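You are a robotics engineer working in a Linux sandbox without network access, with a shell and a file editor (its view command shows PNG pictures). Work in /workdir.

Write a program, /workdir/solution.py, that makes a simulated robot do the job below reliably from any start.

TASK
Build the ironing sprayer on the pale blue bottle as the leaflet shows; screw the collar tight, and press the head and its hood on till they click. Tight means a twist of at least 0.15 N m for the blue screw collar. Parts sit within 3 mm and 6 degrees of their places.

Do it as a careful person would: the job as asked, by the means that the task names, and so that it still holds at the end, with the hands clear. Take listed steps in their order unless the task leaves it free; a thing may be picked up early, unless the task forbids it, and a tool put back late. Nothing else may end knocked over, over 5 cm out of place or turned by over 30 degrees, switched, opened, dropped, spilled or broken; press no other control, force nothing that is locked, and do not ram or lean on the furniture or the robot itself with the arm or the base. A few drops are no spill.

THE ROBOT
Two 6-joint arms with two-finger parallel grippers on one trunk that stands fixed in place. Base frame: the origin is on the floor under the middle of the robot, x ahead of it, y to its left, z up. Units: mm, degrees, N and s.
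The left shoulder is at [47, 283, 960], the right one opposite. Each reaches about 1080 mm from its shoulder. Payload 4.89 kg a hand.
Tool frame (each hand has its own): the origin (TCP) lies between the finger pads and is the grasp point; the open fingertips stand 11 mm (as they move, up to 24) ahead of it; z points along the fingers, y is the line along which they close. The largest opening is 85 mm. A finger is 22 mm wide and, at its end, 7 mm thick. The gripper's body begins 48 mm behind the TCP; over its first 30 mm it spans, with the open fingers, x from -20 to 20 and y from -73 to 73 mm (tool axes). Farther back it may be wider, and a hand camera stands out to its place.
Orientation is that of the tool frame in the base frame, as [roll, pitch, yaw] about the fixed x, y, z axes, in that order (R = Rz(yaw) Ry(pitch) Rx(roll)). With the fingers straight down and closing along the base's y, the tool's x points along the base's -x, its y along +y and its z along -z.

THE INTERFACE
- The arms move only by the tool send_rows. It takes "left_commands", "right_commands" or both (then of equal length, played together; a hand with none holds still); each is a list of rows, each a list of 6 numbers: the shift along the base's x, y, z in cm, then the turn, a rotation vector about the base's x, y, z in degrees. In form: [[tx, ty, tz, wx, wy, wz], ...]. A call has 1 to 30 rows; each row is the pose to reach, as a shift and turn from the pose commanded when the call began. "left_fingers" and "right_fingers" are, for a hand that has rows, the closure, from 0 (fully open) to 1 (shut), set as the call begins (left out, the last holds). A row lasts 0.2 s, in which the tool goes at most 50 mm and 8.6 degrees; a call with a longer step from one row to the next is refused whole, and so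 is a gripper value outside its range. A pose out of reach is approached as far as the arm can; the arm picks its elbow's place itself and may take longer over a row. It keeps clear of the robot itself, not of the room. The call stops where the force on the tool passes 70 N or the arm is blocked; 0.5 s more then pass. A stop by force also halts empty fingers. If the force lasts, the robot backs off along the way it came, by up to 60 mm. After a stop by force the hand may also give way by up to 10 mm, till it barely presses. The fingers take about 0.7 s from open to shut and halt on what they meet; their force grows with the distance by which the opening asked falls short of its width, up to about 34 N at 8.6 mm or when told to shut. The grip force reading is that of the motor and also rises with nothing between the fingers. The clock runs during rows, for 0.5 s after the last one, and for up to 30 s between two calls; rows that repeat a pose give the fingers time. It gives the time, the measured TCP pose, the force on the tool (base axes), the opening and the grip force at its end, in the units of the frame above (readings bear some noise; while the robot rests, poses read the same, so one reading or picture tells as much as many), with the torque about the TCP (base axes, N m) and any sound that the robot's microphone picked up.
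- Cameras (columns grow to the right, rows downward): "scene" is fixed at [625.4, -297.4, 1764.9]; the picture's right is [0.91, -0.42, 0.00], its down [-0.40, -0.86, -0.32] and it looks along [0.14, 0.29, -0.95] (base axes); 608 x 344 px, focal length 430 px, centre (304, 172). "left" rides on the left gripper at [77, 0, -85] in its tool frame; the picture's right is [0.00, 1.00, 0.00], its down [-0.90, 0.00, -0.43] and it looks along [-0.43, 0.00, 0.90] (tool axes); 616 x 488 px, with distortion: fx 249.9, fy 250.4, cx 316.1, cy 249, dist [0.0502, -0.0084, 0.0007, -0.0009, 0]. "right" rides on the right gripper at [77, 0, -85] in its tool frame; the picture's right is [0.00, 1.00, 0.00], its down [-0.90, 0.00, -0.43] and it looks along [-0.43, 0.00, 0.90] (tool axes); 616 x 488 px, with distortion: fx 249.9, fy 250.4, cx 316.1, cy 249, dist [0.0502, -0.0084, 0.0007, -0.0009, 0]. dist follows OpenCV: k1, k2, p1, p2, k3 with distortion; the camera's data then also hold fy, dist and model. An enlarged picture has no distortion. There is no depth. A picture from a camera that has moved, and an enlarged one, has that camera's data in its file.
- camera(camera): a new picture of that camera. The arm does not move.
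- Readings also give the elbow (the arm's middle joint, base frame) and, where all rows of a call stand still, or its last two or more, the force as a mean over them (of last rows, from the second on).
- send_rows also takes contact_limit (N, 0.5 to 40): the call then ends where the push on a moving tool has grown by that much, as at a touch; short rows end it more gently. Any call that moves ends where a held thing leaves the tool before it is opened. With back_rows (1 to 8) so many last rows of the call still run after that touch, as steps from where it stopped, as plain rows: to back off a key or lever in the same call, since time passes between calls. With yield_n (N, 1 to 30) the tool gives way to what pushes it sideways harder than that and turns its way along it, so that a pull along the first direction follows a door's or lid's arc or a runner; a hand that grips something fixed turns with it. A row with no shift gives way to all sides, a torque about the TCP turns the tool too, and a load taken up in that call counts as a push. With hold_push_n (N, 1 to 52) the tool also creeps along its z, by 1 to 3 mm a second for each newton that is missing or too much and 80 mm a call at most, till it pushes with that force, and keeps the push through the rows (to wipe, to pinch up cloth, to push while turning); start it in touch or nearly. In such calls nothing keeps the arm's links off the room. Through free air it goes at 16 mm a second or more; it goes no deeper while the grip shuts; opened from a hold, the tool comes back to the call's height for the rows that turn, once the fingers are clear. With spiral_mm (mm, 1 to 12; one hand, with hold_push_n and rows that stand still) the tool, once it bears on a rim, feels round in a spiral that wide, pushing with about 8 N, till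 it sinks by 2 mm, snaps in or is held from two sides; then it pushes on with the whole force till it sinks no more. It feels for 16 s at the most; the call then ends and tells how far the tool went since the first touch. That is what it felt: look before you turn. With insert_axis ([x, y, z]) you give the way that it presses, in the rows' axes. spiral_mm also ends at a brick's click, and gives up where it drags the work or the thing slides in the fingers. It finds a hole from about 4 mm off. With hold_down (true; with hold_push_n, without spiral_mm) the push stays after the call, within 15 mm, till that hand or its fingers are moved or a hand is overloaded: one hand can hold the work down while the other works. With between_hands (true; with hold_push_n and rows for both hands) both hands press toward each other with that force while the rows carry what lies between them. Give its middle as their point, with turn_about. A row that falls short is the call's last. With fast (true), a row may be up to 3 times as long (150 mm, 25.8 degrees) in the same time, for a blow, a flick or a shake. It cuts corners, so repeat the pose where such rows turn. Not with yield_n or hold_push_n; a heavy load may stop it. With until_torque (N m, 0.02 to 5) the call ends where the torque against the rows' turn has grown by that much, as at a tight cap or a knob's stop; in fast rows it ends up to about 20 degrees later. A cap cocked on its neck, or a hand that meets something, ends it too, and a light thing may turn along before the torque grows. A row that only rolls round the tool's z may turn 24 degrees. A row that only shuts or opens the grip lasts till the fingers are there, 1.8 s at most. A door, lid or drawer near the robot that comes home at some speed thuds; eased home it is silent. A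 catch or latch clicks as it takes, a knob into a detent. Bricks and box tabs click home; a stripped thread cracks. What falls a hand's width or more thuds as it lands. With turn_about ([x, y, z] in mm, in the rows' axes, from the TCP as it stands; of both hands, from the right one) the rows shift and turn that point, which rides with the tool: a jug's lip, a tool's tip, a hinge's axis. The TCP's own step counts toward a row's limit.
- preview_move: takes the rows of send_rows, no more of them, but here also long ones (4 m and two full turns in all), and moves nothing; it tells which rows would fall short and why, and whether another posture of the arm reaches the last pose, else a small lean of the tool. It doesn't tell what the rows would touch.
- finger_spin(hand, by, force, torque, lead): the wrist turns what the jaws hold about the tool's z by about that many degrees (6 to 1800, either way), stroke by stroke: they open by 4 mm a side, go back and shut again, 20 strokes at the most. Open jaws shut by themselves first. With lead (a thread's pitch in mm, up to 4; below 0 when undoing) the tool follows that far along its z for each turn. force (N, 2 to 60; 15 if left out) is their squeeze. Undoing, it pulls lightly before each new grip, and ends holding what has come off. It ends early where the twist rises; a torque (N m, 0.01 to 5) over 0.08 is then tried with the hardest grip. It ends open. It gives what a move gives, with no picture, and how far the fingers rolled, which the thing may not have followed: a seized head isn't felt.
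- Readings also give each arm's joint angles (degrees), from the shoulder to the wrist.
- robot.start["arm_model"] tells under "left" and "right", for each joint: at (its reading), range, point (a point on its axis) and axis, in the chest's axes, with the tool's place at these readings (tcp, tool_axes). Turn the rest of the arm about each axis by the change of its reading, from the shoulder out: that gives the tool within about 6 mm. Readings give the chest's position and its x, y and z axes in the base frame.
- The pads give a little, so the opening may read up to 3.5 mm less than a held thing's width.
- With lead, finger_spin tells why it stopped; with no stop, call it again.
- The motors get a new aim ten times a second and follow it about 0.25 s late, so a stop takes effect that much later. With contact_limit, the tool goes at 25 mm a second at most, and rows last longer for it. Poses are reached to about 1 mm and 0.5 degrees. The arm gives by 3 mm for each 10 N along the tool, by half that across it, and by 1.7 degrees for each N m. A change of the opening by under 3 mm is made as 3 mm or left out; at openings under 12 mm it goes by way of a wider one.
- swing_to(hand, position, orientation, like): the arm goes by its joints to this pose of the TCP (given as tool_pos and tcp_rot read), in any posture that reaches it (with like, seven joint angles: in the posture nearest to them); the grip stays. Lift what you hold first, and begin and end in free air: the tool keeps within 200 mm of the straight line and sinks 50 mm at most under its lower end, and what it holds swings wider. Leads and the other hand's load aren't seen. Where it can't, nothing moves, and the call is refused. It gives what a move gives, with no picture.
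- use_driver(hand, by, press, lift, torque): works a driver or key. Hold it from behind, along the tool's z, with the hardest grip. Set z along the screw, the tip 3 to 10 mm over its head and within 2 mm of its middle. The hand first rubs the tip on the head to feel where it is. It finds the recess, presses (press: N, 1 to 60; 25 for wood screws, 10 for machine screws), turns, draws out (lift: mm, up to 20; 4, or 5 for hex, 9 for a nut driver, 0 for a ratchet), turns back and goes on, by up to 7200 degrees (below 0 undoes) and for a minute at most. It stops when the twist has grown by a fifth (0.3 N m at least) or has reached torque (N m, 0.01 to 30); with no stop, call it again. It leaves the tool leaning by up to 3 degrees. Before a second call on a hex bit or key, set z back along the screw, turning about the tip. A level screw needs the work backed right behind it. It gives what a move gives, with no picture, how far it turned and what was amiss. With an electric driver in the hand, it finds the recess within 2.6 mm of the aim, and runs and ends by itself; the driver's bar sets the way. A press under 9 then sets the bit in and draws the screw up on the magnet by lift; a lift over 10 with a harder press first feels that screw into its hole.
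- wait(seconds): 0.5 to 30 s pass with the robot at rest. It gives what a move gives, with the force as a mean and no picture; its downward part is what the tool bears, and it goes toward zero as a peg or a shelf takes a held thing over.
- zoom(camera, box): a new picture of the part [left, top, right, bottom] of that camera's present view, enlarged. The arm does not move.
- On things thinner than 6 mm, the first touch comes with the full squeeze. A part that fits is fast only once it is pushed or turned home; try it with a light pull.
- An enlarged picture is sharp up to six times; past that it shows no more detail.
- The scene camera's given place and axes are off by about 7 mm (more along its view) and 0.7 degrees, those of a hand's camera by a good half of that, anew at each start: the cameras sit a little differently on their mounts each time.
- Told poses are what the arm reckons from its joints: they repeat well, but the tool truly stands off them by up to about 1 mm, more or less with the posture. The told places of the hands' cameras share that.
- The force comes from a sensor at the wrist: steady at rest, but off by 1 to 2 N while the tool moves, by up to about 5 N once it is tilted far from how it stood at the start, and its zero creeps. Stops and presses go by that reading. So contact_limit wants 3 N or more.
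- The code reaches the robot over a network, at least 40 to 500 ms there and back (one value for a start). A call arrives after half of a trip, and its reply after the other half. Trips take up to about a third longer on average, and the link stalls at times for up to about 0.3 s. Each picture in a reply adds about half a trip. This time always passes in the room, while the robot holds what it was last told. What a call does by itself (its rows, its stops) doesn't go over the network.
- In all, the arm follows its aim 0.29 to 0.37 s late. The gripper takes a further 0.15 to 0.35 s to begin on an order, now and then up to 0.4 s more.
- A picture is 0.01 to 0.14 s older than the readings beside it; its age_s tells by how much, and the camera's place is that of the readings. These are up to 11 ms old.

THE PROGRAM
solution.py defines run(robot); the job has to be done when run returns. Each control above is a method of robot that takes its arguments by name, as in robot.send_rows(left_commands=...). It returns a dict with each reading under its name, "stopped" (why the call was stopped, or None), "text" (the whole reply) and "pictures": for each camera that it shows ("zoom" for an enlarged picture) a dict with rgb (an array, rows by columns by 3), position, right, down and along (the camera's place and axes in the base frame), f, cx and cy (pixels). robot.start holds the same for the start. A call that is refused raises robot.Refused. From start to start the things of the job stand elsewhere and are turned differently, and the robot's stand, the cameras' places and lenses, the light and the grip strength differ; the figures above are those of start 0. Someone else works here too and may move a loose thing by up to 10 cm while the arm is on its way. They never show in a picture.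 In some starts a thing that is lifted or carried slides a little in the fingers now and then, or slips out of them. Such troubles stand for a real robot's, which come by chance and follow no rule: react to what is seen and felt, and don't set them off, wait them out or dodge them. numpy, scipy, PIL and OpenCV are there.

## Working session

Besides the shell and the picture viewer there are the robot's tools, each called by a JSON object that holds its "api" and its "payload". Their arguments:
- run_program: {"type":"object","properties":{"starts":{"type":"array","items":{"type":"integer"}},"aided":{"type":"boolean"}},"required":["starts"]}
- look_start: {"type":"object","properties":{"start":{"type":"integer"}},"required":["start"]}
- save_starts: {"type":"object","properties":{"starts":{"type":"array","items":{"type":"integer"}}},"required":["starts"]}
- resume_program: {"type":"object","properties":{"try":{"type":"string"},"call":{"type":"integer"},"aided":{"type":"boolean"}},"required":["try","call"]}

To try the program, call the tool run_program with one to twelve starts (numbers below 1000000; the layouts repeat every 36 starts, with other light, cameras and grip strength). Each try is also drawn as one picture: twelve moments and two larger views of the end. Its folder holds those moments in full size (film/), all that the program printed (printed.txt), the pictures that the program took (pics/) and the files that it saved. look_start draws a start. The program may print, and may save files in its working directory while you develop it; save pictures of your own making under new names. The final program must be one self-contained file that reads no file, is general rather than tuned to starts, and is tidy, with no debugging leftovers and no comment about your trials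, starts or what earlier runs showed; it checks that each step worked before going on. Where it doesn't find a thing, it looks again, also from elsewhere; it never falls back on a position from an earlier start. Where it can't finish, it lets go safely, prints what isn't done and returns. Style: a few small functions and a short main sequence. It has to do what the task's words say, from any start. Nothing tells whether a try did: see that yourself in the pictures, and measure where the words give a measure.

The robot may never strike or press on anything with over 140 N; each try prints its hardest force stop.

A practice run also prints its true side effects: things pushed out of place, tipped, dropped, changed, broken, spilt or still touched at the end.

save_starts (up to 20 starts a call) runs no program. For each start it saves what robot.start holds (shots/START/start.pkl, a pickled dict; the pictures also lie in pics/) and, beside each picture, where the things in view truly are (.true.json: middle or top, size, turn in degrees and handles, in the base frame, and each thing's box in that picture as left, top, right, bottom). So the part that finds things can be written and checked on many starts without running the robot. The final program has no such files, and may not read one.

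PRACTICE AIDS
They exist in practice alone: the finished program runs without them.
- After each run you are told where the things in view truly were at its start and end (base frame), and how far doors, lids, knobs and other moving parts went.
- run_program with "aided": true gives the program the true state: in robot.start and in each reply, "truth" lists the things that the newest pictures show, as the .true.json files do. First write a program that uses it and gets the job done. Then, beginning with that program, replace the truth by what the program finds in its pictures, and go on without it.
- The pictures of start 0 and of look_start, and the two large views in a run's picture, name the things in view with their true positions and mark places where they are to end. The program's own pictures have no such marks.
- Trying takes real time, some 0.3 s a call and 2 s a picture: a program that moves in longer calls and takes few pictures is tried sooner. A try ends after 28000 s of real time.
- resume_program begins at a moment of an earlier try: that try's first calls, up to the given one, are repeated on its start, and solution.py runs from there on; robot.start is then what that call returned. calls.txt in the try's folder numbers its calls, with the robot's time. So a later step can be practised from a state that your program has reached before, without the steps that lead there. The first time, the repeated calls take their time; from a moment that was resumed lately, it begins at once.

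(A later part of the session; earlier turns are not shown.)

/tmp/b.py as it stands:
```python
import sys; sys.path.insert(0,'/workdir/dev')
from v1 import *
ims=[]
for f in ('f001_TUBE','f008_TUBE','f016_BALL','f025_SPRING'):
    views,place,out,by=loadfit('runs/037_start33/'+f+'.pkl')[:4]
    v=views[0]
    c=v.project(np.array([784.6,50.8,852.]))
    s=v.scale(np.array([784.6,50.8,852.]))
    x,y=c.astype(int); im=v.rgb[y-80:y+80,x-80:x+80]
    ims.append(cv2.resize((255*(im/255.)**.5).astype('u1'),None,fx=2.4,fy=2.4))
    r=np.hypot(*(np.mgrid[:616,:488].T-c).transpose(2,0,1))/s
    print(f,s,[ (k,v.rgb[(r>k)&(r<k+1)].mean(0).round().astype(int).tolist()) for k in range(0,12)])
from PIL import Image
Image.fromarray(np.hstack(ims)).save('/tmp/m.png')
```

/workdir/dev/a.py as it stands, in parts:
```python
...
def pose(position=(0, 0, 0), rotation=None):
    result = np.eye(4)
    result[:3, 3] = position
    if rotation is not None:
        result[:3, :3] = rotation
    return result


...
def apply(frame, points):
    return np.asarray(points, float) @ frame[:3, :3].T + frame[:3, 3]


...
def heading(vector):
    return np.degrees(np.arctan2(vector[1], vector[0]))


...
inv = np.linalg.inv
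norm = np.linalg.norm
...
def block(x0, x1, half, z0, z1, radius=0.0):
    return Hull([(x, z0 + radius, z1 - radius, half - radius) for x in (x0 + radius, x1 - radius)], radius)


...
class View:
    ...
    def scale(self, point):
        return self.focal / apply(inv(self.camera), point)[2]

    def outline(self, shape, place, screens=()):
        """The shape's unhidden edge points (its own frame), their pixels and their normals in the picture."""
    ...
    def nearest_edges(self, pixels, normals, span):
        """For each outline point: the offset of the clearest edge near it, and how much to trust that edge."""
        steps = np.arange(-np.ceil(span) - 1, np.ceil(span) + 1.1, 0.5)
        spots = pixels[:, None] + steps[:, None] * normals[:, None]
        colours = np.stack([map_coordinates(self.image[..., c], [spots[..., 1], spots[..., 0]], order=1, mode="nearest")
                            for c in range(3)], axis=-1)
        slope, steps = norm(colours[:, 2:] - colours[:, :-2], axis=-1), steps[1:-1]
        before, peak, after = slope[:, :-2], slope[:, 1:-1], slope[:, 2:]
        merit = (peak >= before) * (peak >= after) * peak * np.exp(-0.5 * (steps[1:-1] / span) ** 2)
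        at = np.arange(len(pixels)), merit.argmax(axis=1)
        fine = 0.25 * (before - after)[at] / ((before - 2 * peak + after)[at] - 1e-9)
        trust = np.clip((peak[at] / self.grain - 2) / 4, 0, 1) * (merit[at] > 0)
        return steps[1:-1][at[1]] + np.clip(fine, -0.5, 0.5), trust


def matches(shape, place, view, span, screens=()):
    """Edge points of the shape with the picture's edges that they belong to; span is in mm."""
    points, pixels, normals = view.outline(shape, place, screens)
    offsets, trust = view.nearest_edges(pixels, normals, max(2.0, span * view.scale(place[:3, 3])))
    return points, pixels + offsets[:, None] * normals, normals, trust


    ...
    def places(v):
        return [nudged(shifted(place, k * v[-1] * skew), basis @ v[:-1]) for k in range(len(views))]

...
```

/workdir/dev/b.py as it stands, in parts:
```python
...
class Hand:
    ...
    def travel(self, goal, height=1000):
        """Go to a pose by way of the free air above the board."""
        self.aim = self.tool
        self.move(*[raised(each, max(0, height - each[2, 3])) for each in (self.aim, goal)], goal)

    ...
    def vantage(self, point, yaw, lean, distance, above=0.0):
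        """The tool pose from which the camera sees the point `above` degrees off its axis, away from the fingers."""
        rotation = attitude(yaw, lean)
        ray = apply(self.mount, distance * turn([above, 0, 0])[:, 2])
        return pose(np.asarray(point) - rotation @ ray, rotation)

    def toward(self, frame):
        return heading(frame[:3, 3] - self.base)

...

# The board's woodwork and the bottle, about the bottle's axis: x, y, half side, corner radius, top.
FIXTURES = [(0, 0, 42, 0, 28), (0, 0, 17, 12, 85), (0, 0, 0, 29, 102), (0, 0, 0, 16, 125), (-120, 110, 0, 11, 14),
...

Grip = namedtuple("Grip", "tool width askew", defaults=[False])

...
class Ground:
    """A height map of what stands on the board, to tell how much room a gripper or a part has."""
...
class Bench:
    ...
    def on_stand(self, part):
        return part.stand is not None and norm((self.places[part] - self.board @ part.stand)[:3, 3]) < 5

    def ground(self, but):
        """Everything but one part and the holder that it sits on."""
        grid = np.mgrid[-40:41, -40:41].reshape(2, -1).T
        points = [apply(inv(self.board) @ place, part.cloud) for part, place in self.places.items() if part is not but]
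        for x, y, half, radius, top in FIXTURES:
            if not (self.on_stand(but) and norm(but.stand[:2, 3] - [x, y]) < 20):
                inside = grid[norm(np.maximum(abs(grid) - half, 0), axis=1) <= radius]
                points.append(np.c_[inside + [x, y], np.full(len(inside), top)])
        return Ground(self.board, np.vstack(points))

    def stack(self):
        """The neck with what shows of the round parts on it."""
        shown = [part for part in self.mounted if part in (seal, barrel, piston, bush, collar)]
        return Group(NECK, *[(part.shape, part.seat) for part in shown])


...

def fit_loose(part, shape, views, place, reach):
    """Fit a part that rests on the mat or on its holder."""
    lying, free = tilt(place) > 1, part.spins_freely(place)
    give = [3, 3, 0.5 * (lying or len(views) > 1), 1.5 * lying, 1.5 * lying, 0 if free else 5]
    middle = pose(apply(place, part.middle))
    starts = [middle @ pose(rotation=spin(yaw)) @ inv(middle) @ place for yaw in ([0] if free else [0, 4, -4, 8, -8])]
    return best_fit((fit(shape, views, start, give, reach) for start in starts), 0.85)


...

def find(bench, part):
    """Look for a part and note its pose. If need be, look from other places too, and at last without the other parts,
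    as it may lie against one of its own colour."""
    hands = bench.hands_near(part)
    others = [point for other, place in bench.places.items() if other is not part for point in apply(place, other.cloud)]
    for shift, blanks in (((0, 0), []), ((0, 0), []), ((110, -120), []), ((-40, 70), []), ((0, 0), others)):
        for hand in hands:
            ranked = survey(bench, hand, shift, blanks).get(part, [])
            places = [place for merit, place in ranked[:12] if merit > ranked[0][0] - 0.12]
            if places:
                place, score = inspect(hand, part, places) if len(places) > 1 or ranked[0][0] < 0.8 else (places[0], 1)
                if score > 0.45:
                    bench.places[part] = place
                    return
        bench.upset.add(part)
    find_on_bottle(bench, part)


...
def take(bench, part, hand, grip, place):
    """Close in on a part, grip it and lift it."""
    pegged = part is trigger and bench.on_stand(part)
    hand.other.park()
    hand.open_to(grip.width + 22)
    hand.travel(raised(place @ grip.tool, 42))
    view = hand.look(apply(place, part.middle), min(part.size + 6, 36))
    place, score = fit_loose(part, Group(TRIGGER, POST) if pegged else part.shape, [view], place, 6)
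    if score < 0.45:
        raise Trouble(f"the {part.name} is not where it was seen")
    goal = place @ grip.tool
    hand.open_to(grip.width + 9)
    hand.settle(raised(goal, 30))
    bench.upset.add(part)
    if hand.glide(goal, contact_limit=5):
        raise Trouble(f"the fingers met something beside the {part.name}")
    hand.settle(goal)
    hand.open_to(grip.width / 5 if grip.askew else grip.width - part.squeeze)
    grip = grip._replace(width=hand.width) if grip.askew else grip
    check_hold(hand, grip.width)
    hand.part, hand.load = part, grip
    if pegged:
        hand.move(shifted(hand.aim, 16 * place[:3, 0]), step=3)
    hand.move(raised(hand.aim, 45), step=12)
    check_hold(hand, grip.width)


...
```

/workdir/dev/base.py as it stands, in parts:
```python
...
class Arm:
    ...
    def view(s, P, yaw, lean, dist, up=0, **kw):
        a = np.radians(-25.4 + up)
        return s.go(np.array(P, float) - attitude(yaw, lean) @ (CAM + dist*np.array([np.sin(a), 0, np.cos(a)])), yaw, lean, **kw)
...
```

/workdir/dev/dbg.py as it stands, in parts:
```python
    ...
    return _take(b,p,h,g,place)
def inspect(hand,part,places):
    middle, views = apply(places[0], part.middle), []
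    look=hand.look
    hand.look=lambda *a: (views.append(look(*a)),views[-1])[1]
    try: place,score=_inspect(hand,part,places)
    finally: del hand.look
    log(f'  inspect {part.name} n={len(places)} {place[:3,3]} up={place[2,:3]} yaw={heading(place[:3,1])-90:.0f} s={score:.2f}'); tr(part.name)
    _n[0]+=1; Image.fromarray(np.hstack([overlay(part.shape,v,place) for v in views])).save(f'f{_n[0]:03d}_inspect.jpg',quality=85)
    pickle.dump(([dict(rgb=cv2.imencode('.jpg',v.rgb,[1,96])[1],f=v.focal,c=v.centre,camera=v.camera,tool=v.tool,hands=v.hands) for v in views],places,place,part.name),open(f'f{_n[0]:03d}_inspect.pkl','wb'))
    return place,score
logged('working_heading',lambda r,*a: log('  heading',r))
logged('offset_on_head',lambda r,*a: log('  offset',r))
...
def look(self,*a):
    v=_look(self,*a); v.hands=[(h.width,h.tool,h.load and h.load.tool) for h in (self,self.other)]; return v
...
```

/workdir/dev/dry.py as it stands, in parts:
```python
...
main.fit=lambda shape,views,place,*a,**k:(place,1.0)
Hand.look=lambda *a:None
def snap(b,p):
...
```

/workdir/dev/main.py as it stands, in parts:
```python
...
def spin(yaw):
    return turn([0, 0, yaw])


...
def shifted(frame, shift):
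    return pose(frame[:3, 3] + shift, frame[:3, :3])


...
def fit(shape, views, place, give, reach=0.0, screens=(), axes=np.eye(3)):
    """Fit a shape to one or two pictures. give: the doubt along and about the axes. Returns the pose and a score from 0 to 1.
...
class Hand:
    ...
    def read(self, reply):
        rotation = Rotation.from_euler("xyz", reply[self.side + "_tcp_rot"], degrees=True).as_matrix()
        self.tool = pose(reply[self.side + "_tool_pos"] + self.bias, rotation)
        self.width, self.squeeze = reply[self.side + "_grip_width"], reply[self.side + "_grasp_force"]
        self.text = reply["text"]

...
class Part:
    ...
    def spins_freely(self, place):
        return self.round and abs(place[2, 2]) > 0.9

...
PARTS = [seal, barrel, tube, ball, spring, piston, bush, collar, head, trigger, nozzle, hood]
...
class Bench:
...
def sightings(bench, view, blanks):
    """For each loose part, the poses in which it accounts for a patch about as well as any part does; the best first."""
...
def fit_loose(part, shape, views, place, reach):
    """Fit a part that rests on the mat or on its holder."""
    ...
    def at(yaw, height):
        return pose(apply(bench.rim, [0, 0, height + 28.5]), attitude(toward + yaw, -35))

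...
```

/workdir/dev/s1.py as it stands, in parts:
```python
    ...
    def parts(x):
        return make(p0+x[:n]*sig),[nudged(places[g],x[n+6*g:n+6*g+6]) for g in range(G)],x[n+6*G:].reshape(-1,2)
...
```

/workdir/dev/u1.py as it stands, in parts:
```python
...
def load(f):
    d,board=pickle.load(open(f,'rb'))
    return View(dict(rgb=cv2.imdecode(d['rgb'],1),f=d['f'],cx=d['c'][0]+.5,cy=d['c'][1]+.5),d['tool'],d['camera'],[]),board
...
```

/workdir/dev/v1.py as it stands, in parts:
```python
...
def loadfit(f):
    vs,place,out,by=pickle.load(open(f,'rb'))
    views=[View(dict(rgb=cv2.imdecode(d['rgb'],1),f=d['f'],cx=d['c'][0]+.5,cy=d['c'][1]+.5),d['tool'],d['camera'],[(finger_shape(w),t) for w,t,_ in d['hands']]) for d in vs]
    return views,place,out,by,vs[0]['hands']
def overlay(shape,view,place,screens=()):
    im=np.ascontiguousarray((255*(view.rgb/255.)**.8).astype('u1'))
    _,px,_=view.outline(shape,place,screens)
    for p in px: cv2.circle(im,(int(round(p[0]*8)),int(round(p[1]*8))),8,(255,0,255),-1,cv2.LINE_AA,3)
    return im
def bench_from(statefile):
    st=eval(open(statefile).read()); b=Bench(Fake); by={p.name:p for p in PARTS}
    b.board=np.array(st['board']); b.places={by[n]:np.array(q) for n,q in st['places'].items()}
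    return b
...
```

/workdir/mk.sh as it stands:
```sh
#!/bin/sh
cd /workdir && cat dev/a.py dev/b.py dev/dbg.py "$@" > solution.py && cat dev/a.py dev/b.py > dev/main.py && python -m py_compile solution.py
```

```bash
cd /workdir && python - <<'E'
a=open('dev/a.py').read()
def rep(old,new,n=1):
    global a
    assert a.count(old)==n,(a.count(old),old)
    a=a.replace(old,new)
rep('''the offset of the clearest edge near it, and how much to trust that edge."""''','''the offset of the clearest edge near it, and how far that edge stands out of the grain."""''')
rep('''        trust = np.clip((peak[at] / self.grain - 2) / 4, 0, 1) * (merit[at] > 0)
        return steps[1:-1][at[1]] + np.clip(fine, -0.5, 0.5), trust
''','''        return steps[1:-1][at[1]] + np.clip(fine, -0.5, 0.5), peak[at] / self.grain * (merit[at] > 0)

    def evidence(self, shape, place):
        """The length of clear edges that a pose accounts for, less the length of its outline that lies on none."""
        _, pixels, normals = self.outline(shape, place)
        _, contrast = self.nearest_edges(pixels, normals, 0.45 * self.scale(place[:3, 3]))
        return np.sum(contrast / (contrast + 12) - 0.45)
''')
rep('''    offsets, trust = view.nearest_edges(pixels, normals, max(2.0, span * view.scale(place[:3, 3])))
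    return points, pixels + offsets[:, None] * normals, normals, trust''','''    offsets, contrast = view.nearest_edges(pixels, normals, max(2.0, span * view.scale(place[:3, 3])))
    return points, pixels + offsets[:, None] * normals, normals, np.clip((contrast - 2) / 4, 0, 1)''')
open('dev/a.py','w').write(a)
E
./mk.sh; cat > dev/v4.py <<'E'
from v1 import *
import u1
for run in sys.argv[1:]:
  b=bench_from(sorted(glob.glob(f'runs/{run}/state*'))[-1]); b.upset=set(PARTS)
  S=[sightings(b,u1.load(f)[0],[]) for f in sorted(glob.glob(f'runs/{run}/survey*.pkl'))]
  for p in PARTS:
    f=f'runs/{run}/i_{p.name}.pkl'
    if not glob.glob(f): continue
    views,t,_,_,_=loadfit(f); c=np.array(t['centre']); res={}
    near=[[(m,q) for m,q in s.get(p,[]) if norm(apply(q,p.middle)[:2]-c[:2])<14] for s in S]
    far=[f'{m:.2f}' for s in S for m,q in s.get(p,[])[:1] if norm(apply(q,p.middle)[:2]-c[:2])>=14]
    cands=[q for n in near for m,q in n[:12]]
    for i,rest in enumerate(p.rests):
        if p.spins_freely(rest): q=pose([*c[:2],b.board[2,3]])@rest; cands.append(q)
    seen=[]
    for q in cands:
        if any(norm(q[:3,:3]-o[:3,:3])<.1 and norm(q[:3,3]-o[:3,3])<3 for o in seen): continue
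        seen.append(q); i=int(np.argmin([norm(r[2,:3]-q[2,:3]) for r in p.rests]))
        q,s=fit_loose(p,p.shape,views,q,5); e=sum(v.evidence(p.shape,q) for v in views)
        res.setdefault(i,[]).append((round(e),round(s,2),0 if p.spins_freely(q) else round(heading(q[:3,1] if abs(q[2,1])<.5 else q[:3,0]))))
    print(p.name,'tilt',t['tilt'],'merits',[round(n[0][0],2) if n else 0 for n in near],'far',*far)
    print('    ',*[f'[{i}]'+' '.join(f'{e}/{s}/{y}' for e,s,y in sorted(set(r))[::-1][:3]) for i,r in sorted(res.items(),key=lambda x:-max(x[1])[0])],flush=True)
E
(python dev/v4.py 043_start27 > /tmp/a.txt 2>&1 & python dev/v4.py 044_start21 > /tmp/b.txt 2>&1; wait); cat /tmp/a.txt /tmp/b.txt | sed 's/np.float64//g'
```

```text
seal tilt 0 merits [0.89, 0.87, 0.87, 0.81, 0.87, 0.87] far
     [0]163/0.95/0 [3]24/0.37/0 20/0.45/0
barrel tilt 84 merits [0, 0.85, 0, 0, 0, 0.86] far 0.60
     [1]168/0.81/-78 13/0.45/94 [2]-116/0.22/0 [0]-156/0.17/0
dip tube tilt 87 merits [0, 0, 0.56, 0, 0, 0] far
     [0]44/0.54/-51
ball tilt 22 merits [0, 0, 0, 0, 0, 0] far 0.55 0.67
     [0]-18/0.23/0
spring tilt 0 merits [0, 0, 0, 0, 0, 0] far 0.76 0.64
     [0]81/0.8/0
piston tilt 95 merits [0, 0.9, 0.76, 0.88, 0, 0.89] far
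     [1]38/0.74/147 38/0.73/147 -36/0.42/-26 [0]-89/0.21/0
bush tilt 0 merits [0, 1.32, 0, 1.38, 0, 1.38] far
     [0]115/0.8/0 -3/0.32/0 [2]-79/0.22/0
collar tilt 180 merits [0.63, 0.93, 0.75, 0.85, 0, 0.93] far 0.75 0.78
     [2]121/0.7/0 [0]37/0.71/0 [1]-35/0.37/-49 -42/0.36/169 -46/0.39/-14
head tilt 90 merits [0, 0.78, 0, 0.74, 0, 0.78] far
     [2]186/0.94/-125 186/0.9/-125 [1]124/0.8/-125 65/0.5/-123 [4]97/0.74/145 [0]-17/0.42/-34 -27/0.38/-34
trigger tilt 99 merits [0, 0, 0.61, 0, 0, 0] far 0.62
     [0]-69/0.33/34 [4]-99/0.31/-147
nozzle tilt 90 merits [0.91, 0.82, 0.84, 0.86, 0.92, 0.75] far
     [0]45/0.58/104 44/0.58/104 26/0.55/-75 [2]-27/0.33/103 -27/0.33/13 -27/0.33/-77 [1]-84/0.26/-74 -86/0.27/-164 -86/0.27/-165
hood tilt 90 merits [0.73, 0, 0, 0, 0, 0] far 0.77 0.66 0.76 0.82
     [4]-112/0.29/31
seal tilt 0 merits [0.86, 0.88, 0.89, 0.9, 0.87, 0.89] far
     [0]101/0.9/0 [3]-10/0.37/0
barrel tilt 84 merits [0.89, 0, 0.75, 0.65, 0.87, 0] far
     [1]113/0.78/-98 7/0.49/-98 -32/0.39/91 [2]-127/0.17/0 [0]-173/0.13/0
dip tube tilt 87 merits [0.75, 0, 0.73, 0, 0.75, 0] far
     [0]54/0.74/-68
ball tilt 9 merits [0.8, 0, 0.71, 0.73, 0.79, 0] far
     [0]17/0.9/0
spring tilt 90 merits [0.58, 0.56, 0.64, 0, 0.57, 0.73] far 0.65
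     [1]38/0.74/141 37/0.75/141 33/0.73/-39 [0]-3/0.42/0 -14/0.4/0
piston tilt 0 merits [0.9, 0.91, 0.92, 0.89, 0.9, 0.85] far
     [0]64/0.67/0
bush tilt 180 merits [0.86, 0.95, 0.84, 0.93, 0.89, 0.96] far
     [2]130/0.67/0 [0]11/0.36/0 -11/0.38/0 -13/0.4/0 [1]-18/0.34/-167 -31/0.32/-46 -36/0.32/-115
collar tilt 180 merits [0, 0.94, 0, 0.6, 0, 0.94] far
     [2]142/0.72/0 132/0.72/0 [0]51/0.75/0 [1]-35/0.4/-86 -35/0.39/-62 -41/0.38/-29
head tilt 90 merits [0, 0.81, 0, 0.8, 0, 0.82] far 0.72
     [2]159/0.87/108 [1]92/0.68/108 [4]77/0.68/18 [0]-24/0.41/-161 -39/0.41/-162
trigger tilt 82 merits [0.73, 0.69, 0.73, 0.72, 0.68, 0.74] far
     [0]8/0.6/-176 6/0.61/-176 -41/0.41/-177 [4]-57/0.38/2 -58/0.4/-177 -59/0.37/2 [3]-73/0.34/-4 -73/0.33/-4 -82/0.32/-5 [2]-78/0.36/178 -82/0.37/177 -84/0.31/8 [1]-140/0.25/95
nozzle tilt 8 merits [0, 0.9, 0, 0.91, 0, 0.89] far
     [0]-23/0.41/1 -25/0.37/7 -27/0.41/-89 [2]-47/0.28/5 -49/0.31/-170 -49/0.29/86 [1]-90/0.31/0 -91/0.26/-103 -92/0.31/-180
```

```bash
cd /workdir && cat > dev/v5.py <<'E'
from v1 import *
ims=[]
for run,p,rests in (('043_start27',trigger,[4]),('043_start27',hood,[3,4]),('043_start27',nozzle,[0]),('044_start21',trigger,[0])):
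    b=bench_from(sorted(glob.glob(f'runs/{run}/state*'))[-1])
    views,t,_,_,_=loadfit(f'runs/{run}/i_{p.name}.pkl'); c=np.array(t['centre']); res=[]
    for i in rests:
        for yaw in range(0,360,10):
            q=pose([0,0,b.board[2,3]],spin(yaw))@p.rests[i]; q=shifted(q,(c-apply(q,p.middle))*[1,1,0])
            q,s=fit(p.shape,views,q,[3,3,.5,1.5*(i>0 or p is trigger),1.5*(i>0 or p is trigger),5],8); res.append((round(sum(v.evidence(p.shape,q) for v in views)),round(s,2),i,yaw,q))
    res.sort(key=lambda r:-r[0]); print(p.name,[r[:4] for r in res[:5]],res[0][4][2])
    ims.append(np.hstack([overlay(p.shape,v,res[0][4])[60:430,110:510] for v in views]))
Image.fromarray(np.vstack([np.hstack(ims[:2]),np.hstack(ims[2:])])).save('/tmp/m.jpg',quality=88)
E
python dev/v5.py
```

```text
trigger [(-12, 0.54, 4, 120), (-72, 0.33, 4, 300), (-84, 0.29, 4, 130), (-84, 0.28, 4, 310), (-97, 0.25, 4, 110)] [ -0.99  -0.    -0.17 768.99]
hood [(80, 0.72, 3, 110), (26, 0.5, 3, 290), (21, 0.46, 3, 120), (18, 0.57, 3, 100), (6, 0.49, 3, 280)] [ -1.     0.01  -0.   782.24]
nozzle [(46, 0.57, 0, 10), (43, 0.57, 0, 20), (26, 0.55, 0, 190), (25, 0.55, 0, 200), (-14, 0.38, 0, 210)] [  0.     0.     1.   770.32]
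trigger [(-26, 0.45, 0, 90), (-52, 0.42, 0, 270), (-53, 0.39, 0, 100), (-63, 0.31, 0, 280), (-95, 0.28, 0, 80)] [  0.99  -0.01   0.14 768.35]
```

View /tmp/m.jpg

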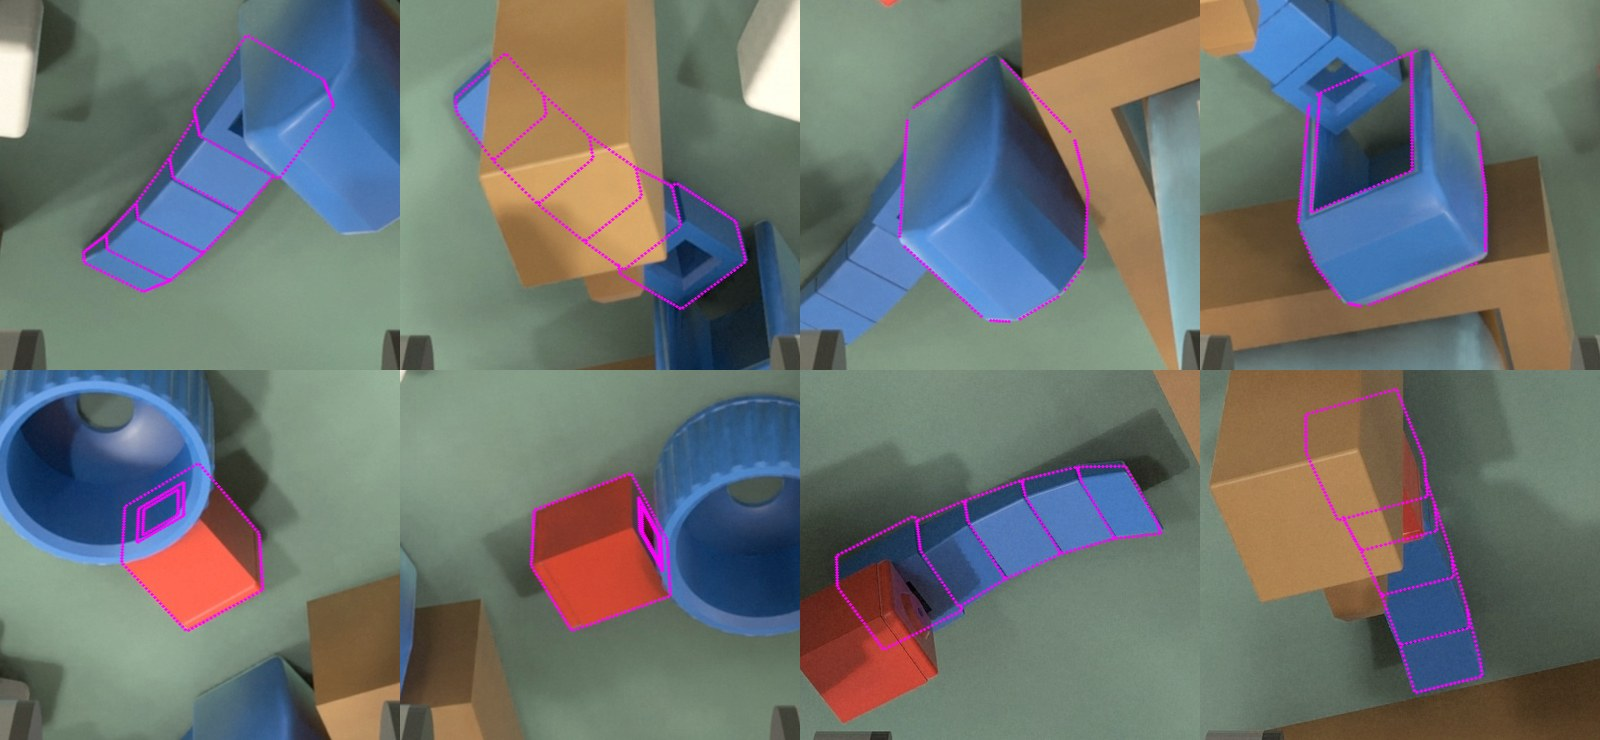

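```bash
cd /workdir && python - <<'E'
b=open('dev/b.py').read()
def rep(old,new,n=1):
    global b
    assert b.count(old)==n,(b.count(old),old)
    b=b.replace(old,new)
def between(a,c): return b[b.index(a):b.index(c)]
rep(between("# The board's woodwork and the bottle","Grip = namedtuple"),'''
class Column:
    """Something fixed on the board: a square of this half side, grown by a radius, up to its top."""

    def __init__(self, x, y, half, radius, top):
        self.shape, self.place, self.half, self.radius, self.top = self, pose([x, y, 0]), half, radius, top
        grid = np.mgrid[-45:46, -45:46, top:top + 1].reshape(3, -1).T
        self.cloud = grid[self.holds(grid)]

    def holds(self, points):
        return (norm(np.maximum(abs(points[..., :2]) - self.half, 0), axis=-1) <= self.radius) & (points[..., 2] <= self.top)


# The bottle in its pocket, and the holders of the parts.
FIXTURES = [Column(*each) for each in (
    (0, 0, 42, 0, 28), (0, 0, 17, 12, 85), (0, 0, 0, 29, 102), (0, 0, 0, 16, 125), (-120, 110, 0, 11, 14),
    (-120, 175, 0, 15, 23), (-120, 240, 0, 8.5, 40), (-15, 120, 0, 4, 15), (-15, 185, 0, 4, 11), (-15, 250, 0, 12.5, 7),
    (-120, -110, 0, 6, 13), (-120, -269, 0, 8, 24), (-10, -137.5, 9, 0, 76), (-10, -205, 9, 0, 14))]
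POST = block(-23.5, -5.5, 9, -63, 12.5)

''')
rep(between("    def ground(self, but):","    def stack(self):"),'''    def surroundings(self, part):
        """Everything on the board but a part and the holder that it sits on, each with its pose."""
        columns = [each for each in FIXTURES if not (self.on_stand(part) and norm((part.stand - each.place)[:2, 3]) < 20)]
        return [*((each, self.board @ each.place) for each in columns), *(each for each in self.places.items() if each[0] is not part)]

    def ground(self, part):
        return Ground(self.board, np.vstack([apply(inv(self.board) @ place, thing.cloud) for thing, place in self.surroundings(part)]))

    def screens(self, part):
        """What may hide some of a loose part."""
        return [(thing.shape, place) for thing, place in self.surroundings(part) if norm((place - self.places[part])[:2, 3]) < 120]

''')
rep("def fit_loose(part, shape, views, place, reach):","def fit_loose(part, shape, views, place, screens):")
rep("fit(shape, views, start, give, reach) for start in starts), 0.85)","fit(shape, views, start, give, 6, screens) for start in starts), 0.8)")
rep(between("def inspect(","def find("),'''def inspect(bench, hand, part, places):
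    """Decide between poses of a part by close looks from two open sides. Notes the best and tells if it is good enough."""
    bench.places[part], middle, views = places[0], apply(places[0], part.middle), []
    screens = bench.screens(part)

    def is_hidden(tool):
        ray = np.linspace(middle, (tool @ hand.mount)[:3, 3], 60)[2:]
        return any(shape.holds(apply(inv(place), ray)).any() for shape, place in screens)

    tools = [hand.vantage(middle, hand.toward(places[0]) + swing, -12, 260) for swing in (-50, 50, 0, -90, 90)]
    for tool in sorted(tools, key=is_hidden)[:2]:
        hand.travel(tool)
        views.append(hand.look(middle, part.size + 10))
    fits = [fit_loose(part, part.shape, views, place, screens) for place in places]
    bench.places[part], score = max(fits, key=lambda each: sum(view.evidence(part.shape, each[0], screens) for view in views))
    return score > 0.45


''')
rep("""            if places:
                place, score = inspect(hand, part, places) if len(places) > 1 or ranked[0][0] < 0.8 else (places[0], 1)
                if score > 0.45:
                    bench.places[part] = place
                    return
""","""            if len(places) == 1 and ranked[0][0] > 0.8 or places and inspect(bench, hand, part, places):
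                return
""")
rep("[view], place, 6)","[view], place, bench.screens(part))")
open('dev/b.py','w').write(b)
a=open('dev/a.py').read()
a=a.replace("def evidence(self, shape, place):","def evidence(self, shape, place, screens):").replace("_, pixels, normals = self.outline(shape, place)\n","_, pixels, normals = self.outline(shape, place, screens)\n")
open('dev/a.py','w').write(a)
d=open('dev/dbg.py').read()
d=d.replace("def inspect(hand,part,places):","def inspect(b,hand,part,places):")
d=d.replace("    try: place,score=_inspect(hand,part,places)\n    finally: del hand.look\n","    try: ok=_inspect(b,hand,part,places)\n    finally: del hand.look\n    place=b.places[part]; score=float(ok)\n")
d=d.replace("    return place,score\nlogged('working_heading'","    return ok\nlogged('working_heading'")
open('dev/dbg.py','w').write(d)
d=open('dev/dry.py').read()
d=d.replace("Hand.look=lambda *a:None","class V:\n    evidence=lambda *a:0\nHand.look=lambda *a:V()")
open('dev/dry.py','w').write(d)
E
sed -n '/^def find(/,/^def face_top/p' dev/b.py
```

```text
def find(bench, part):
    """Look for a part and note its pose. If need be, look from other places too, and at last without the other parts,
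    as it may lie against one of its own colour."""
    hands = bench.hands_near(part)
    others = [point for other, place in bench.places.items() if other is not part for point in apply(place, other.cloud)]
    for shift, blanks in (((0, 0), []), ((0, 0), []), ((110, -120), []), ((-40, 70), []), ((0, 0), others)):
        for hand in hands:
            ranked = survey(bench, hand, shift, blanks).get(part, [])
            places = [place for merit, place in ranked[:12] if merit > ranked[0][0] - 0.12]
            if len(places) == 1 and ranked[0][0] > 0.8 or places and inspect(bench, hand, part, places):
                return
        bench.upset.add(part)
    find_on_bottle(bench, part)


def face_top(bench):
```

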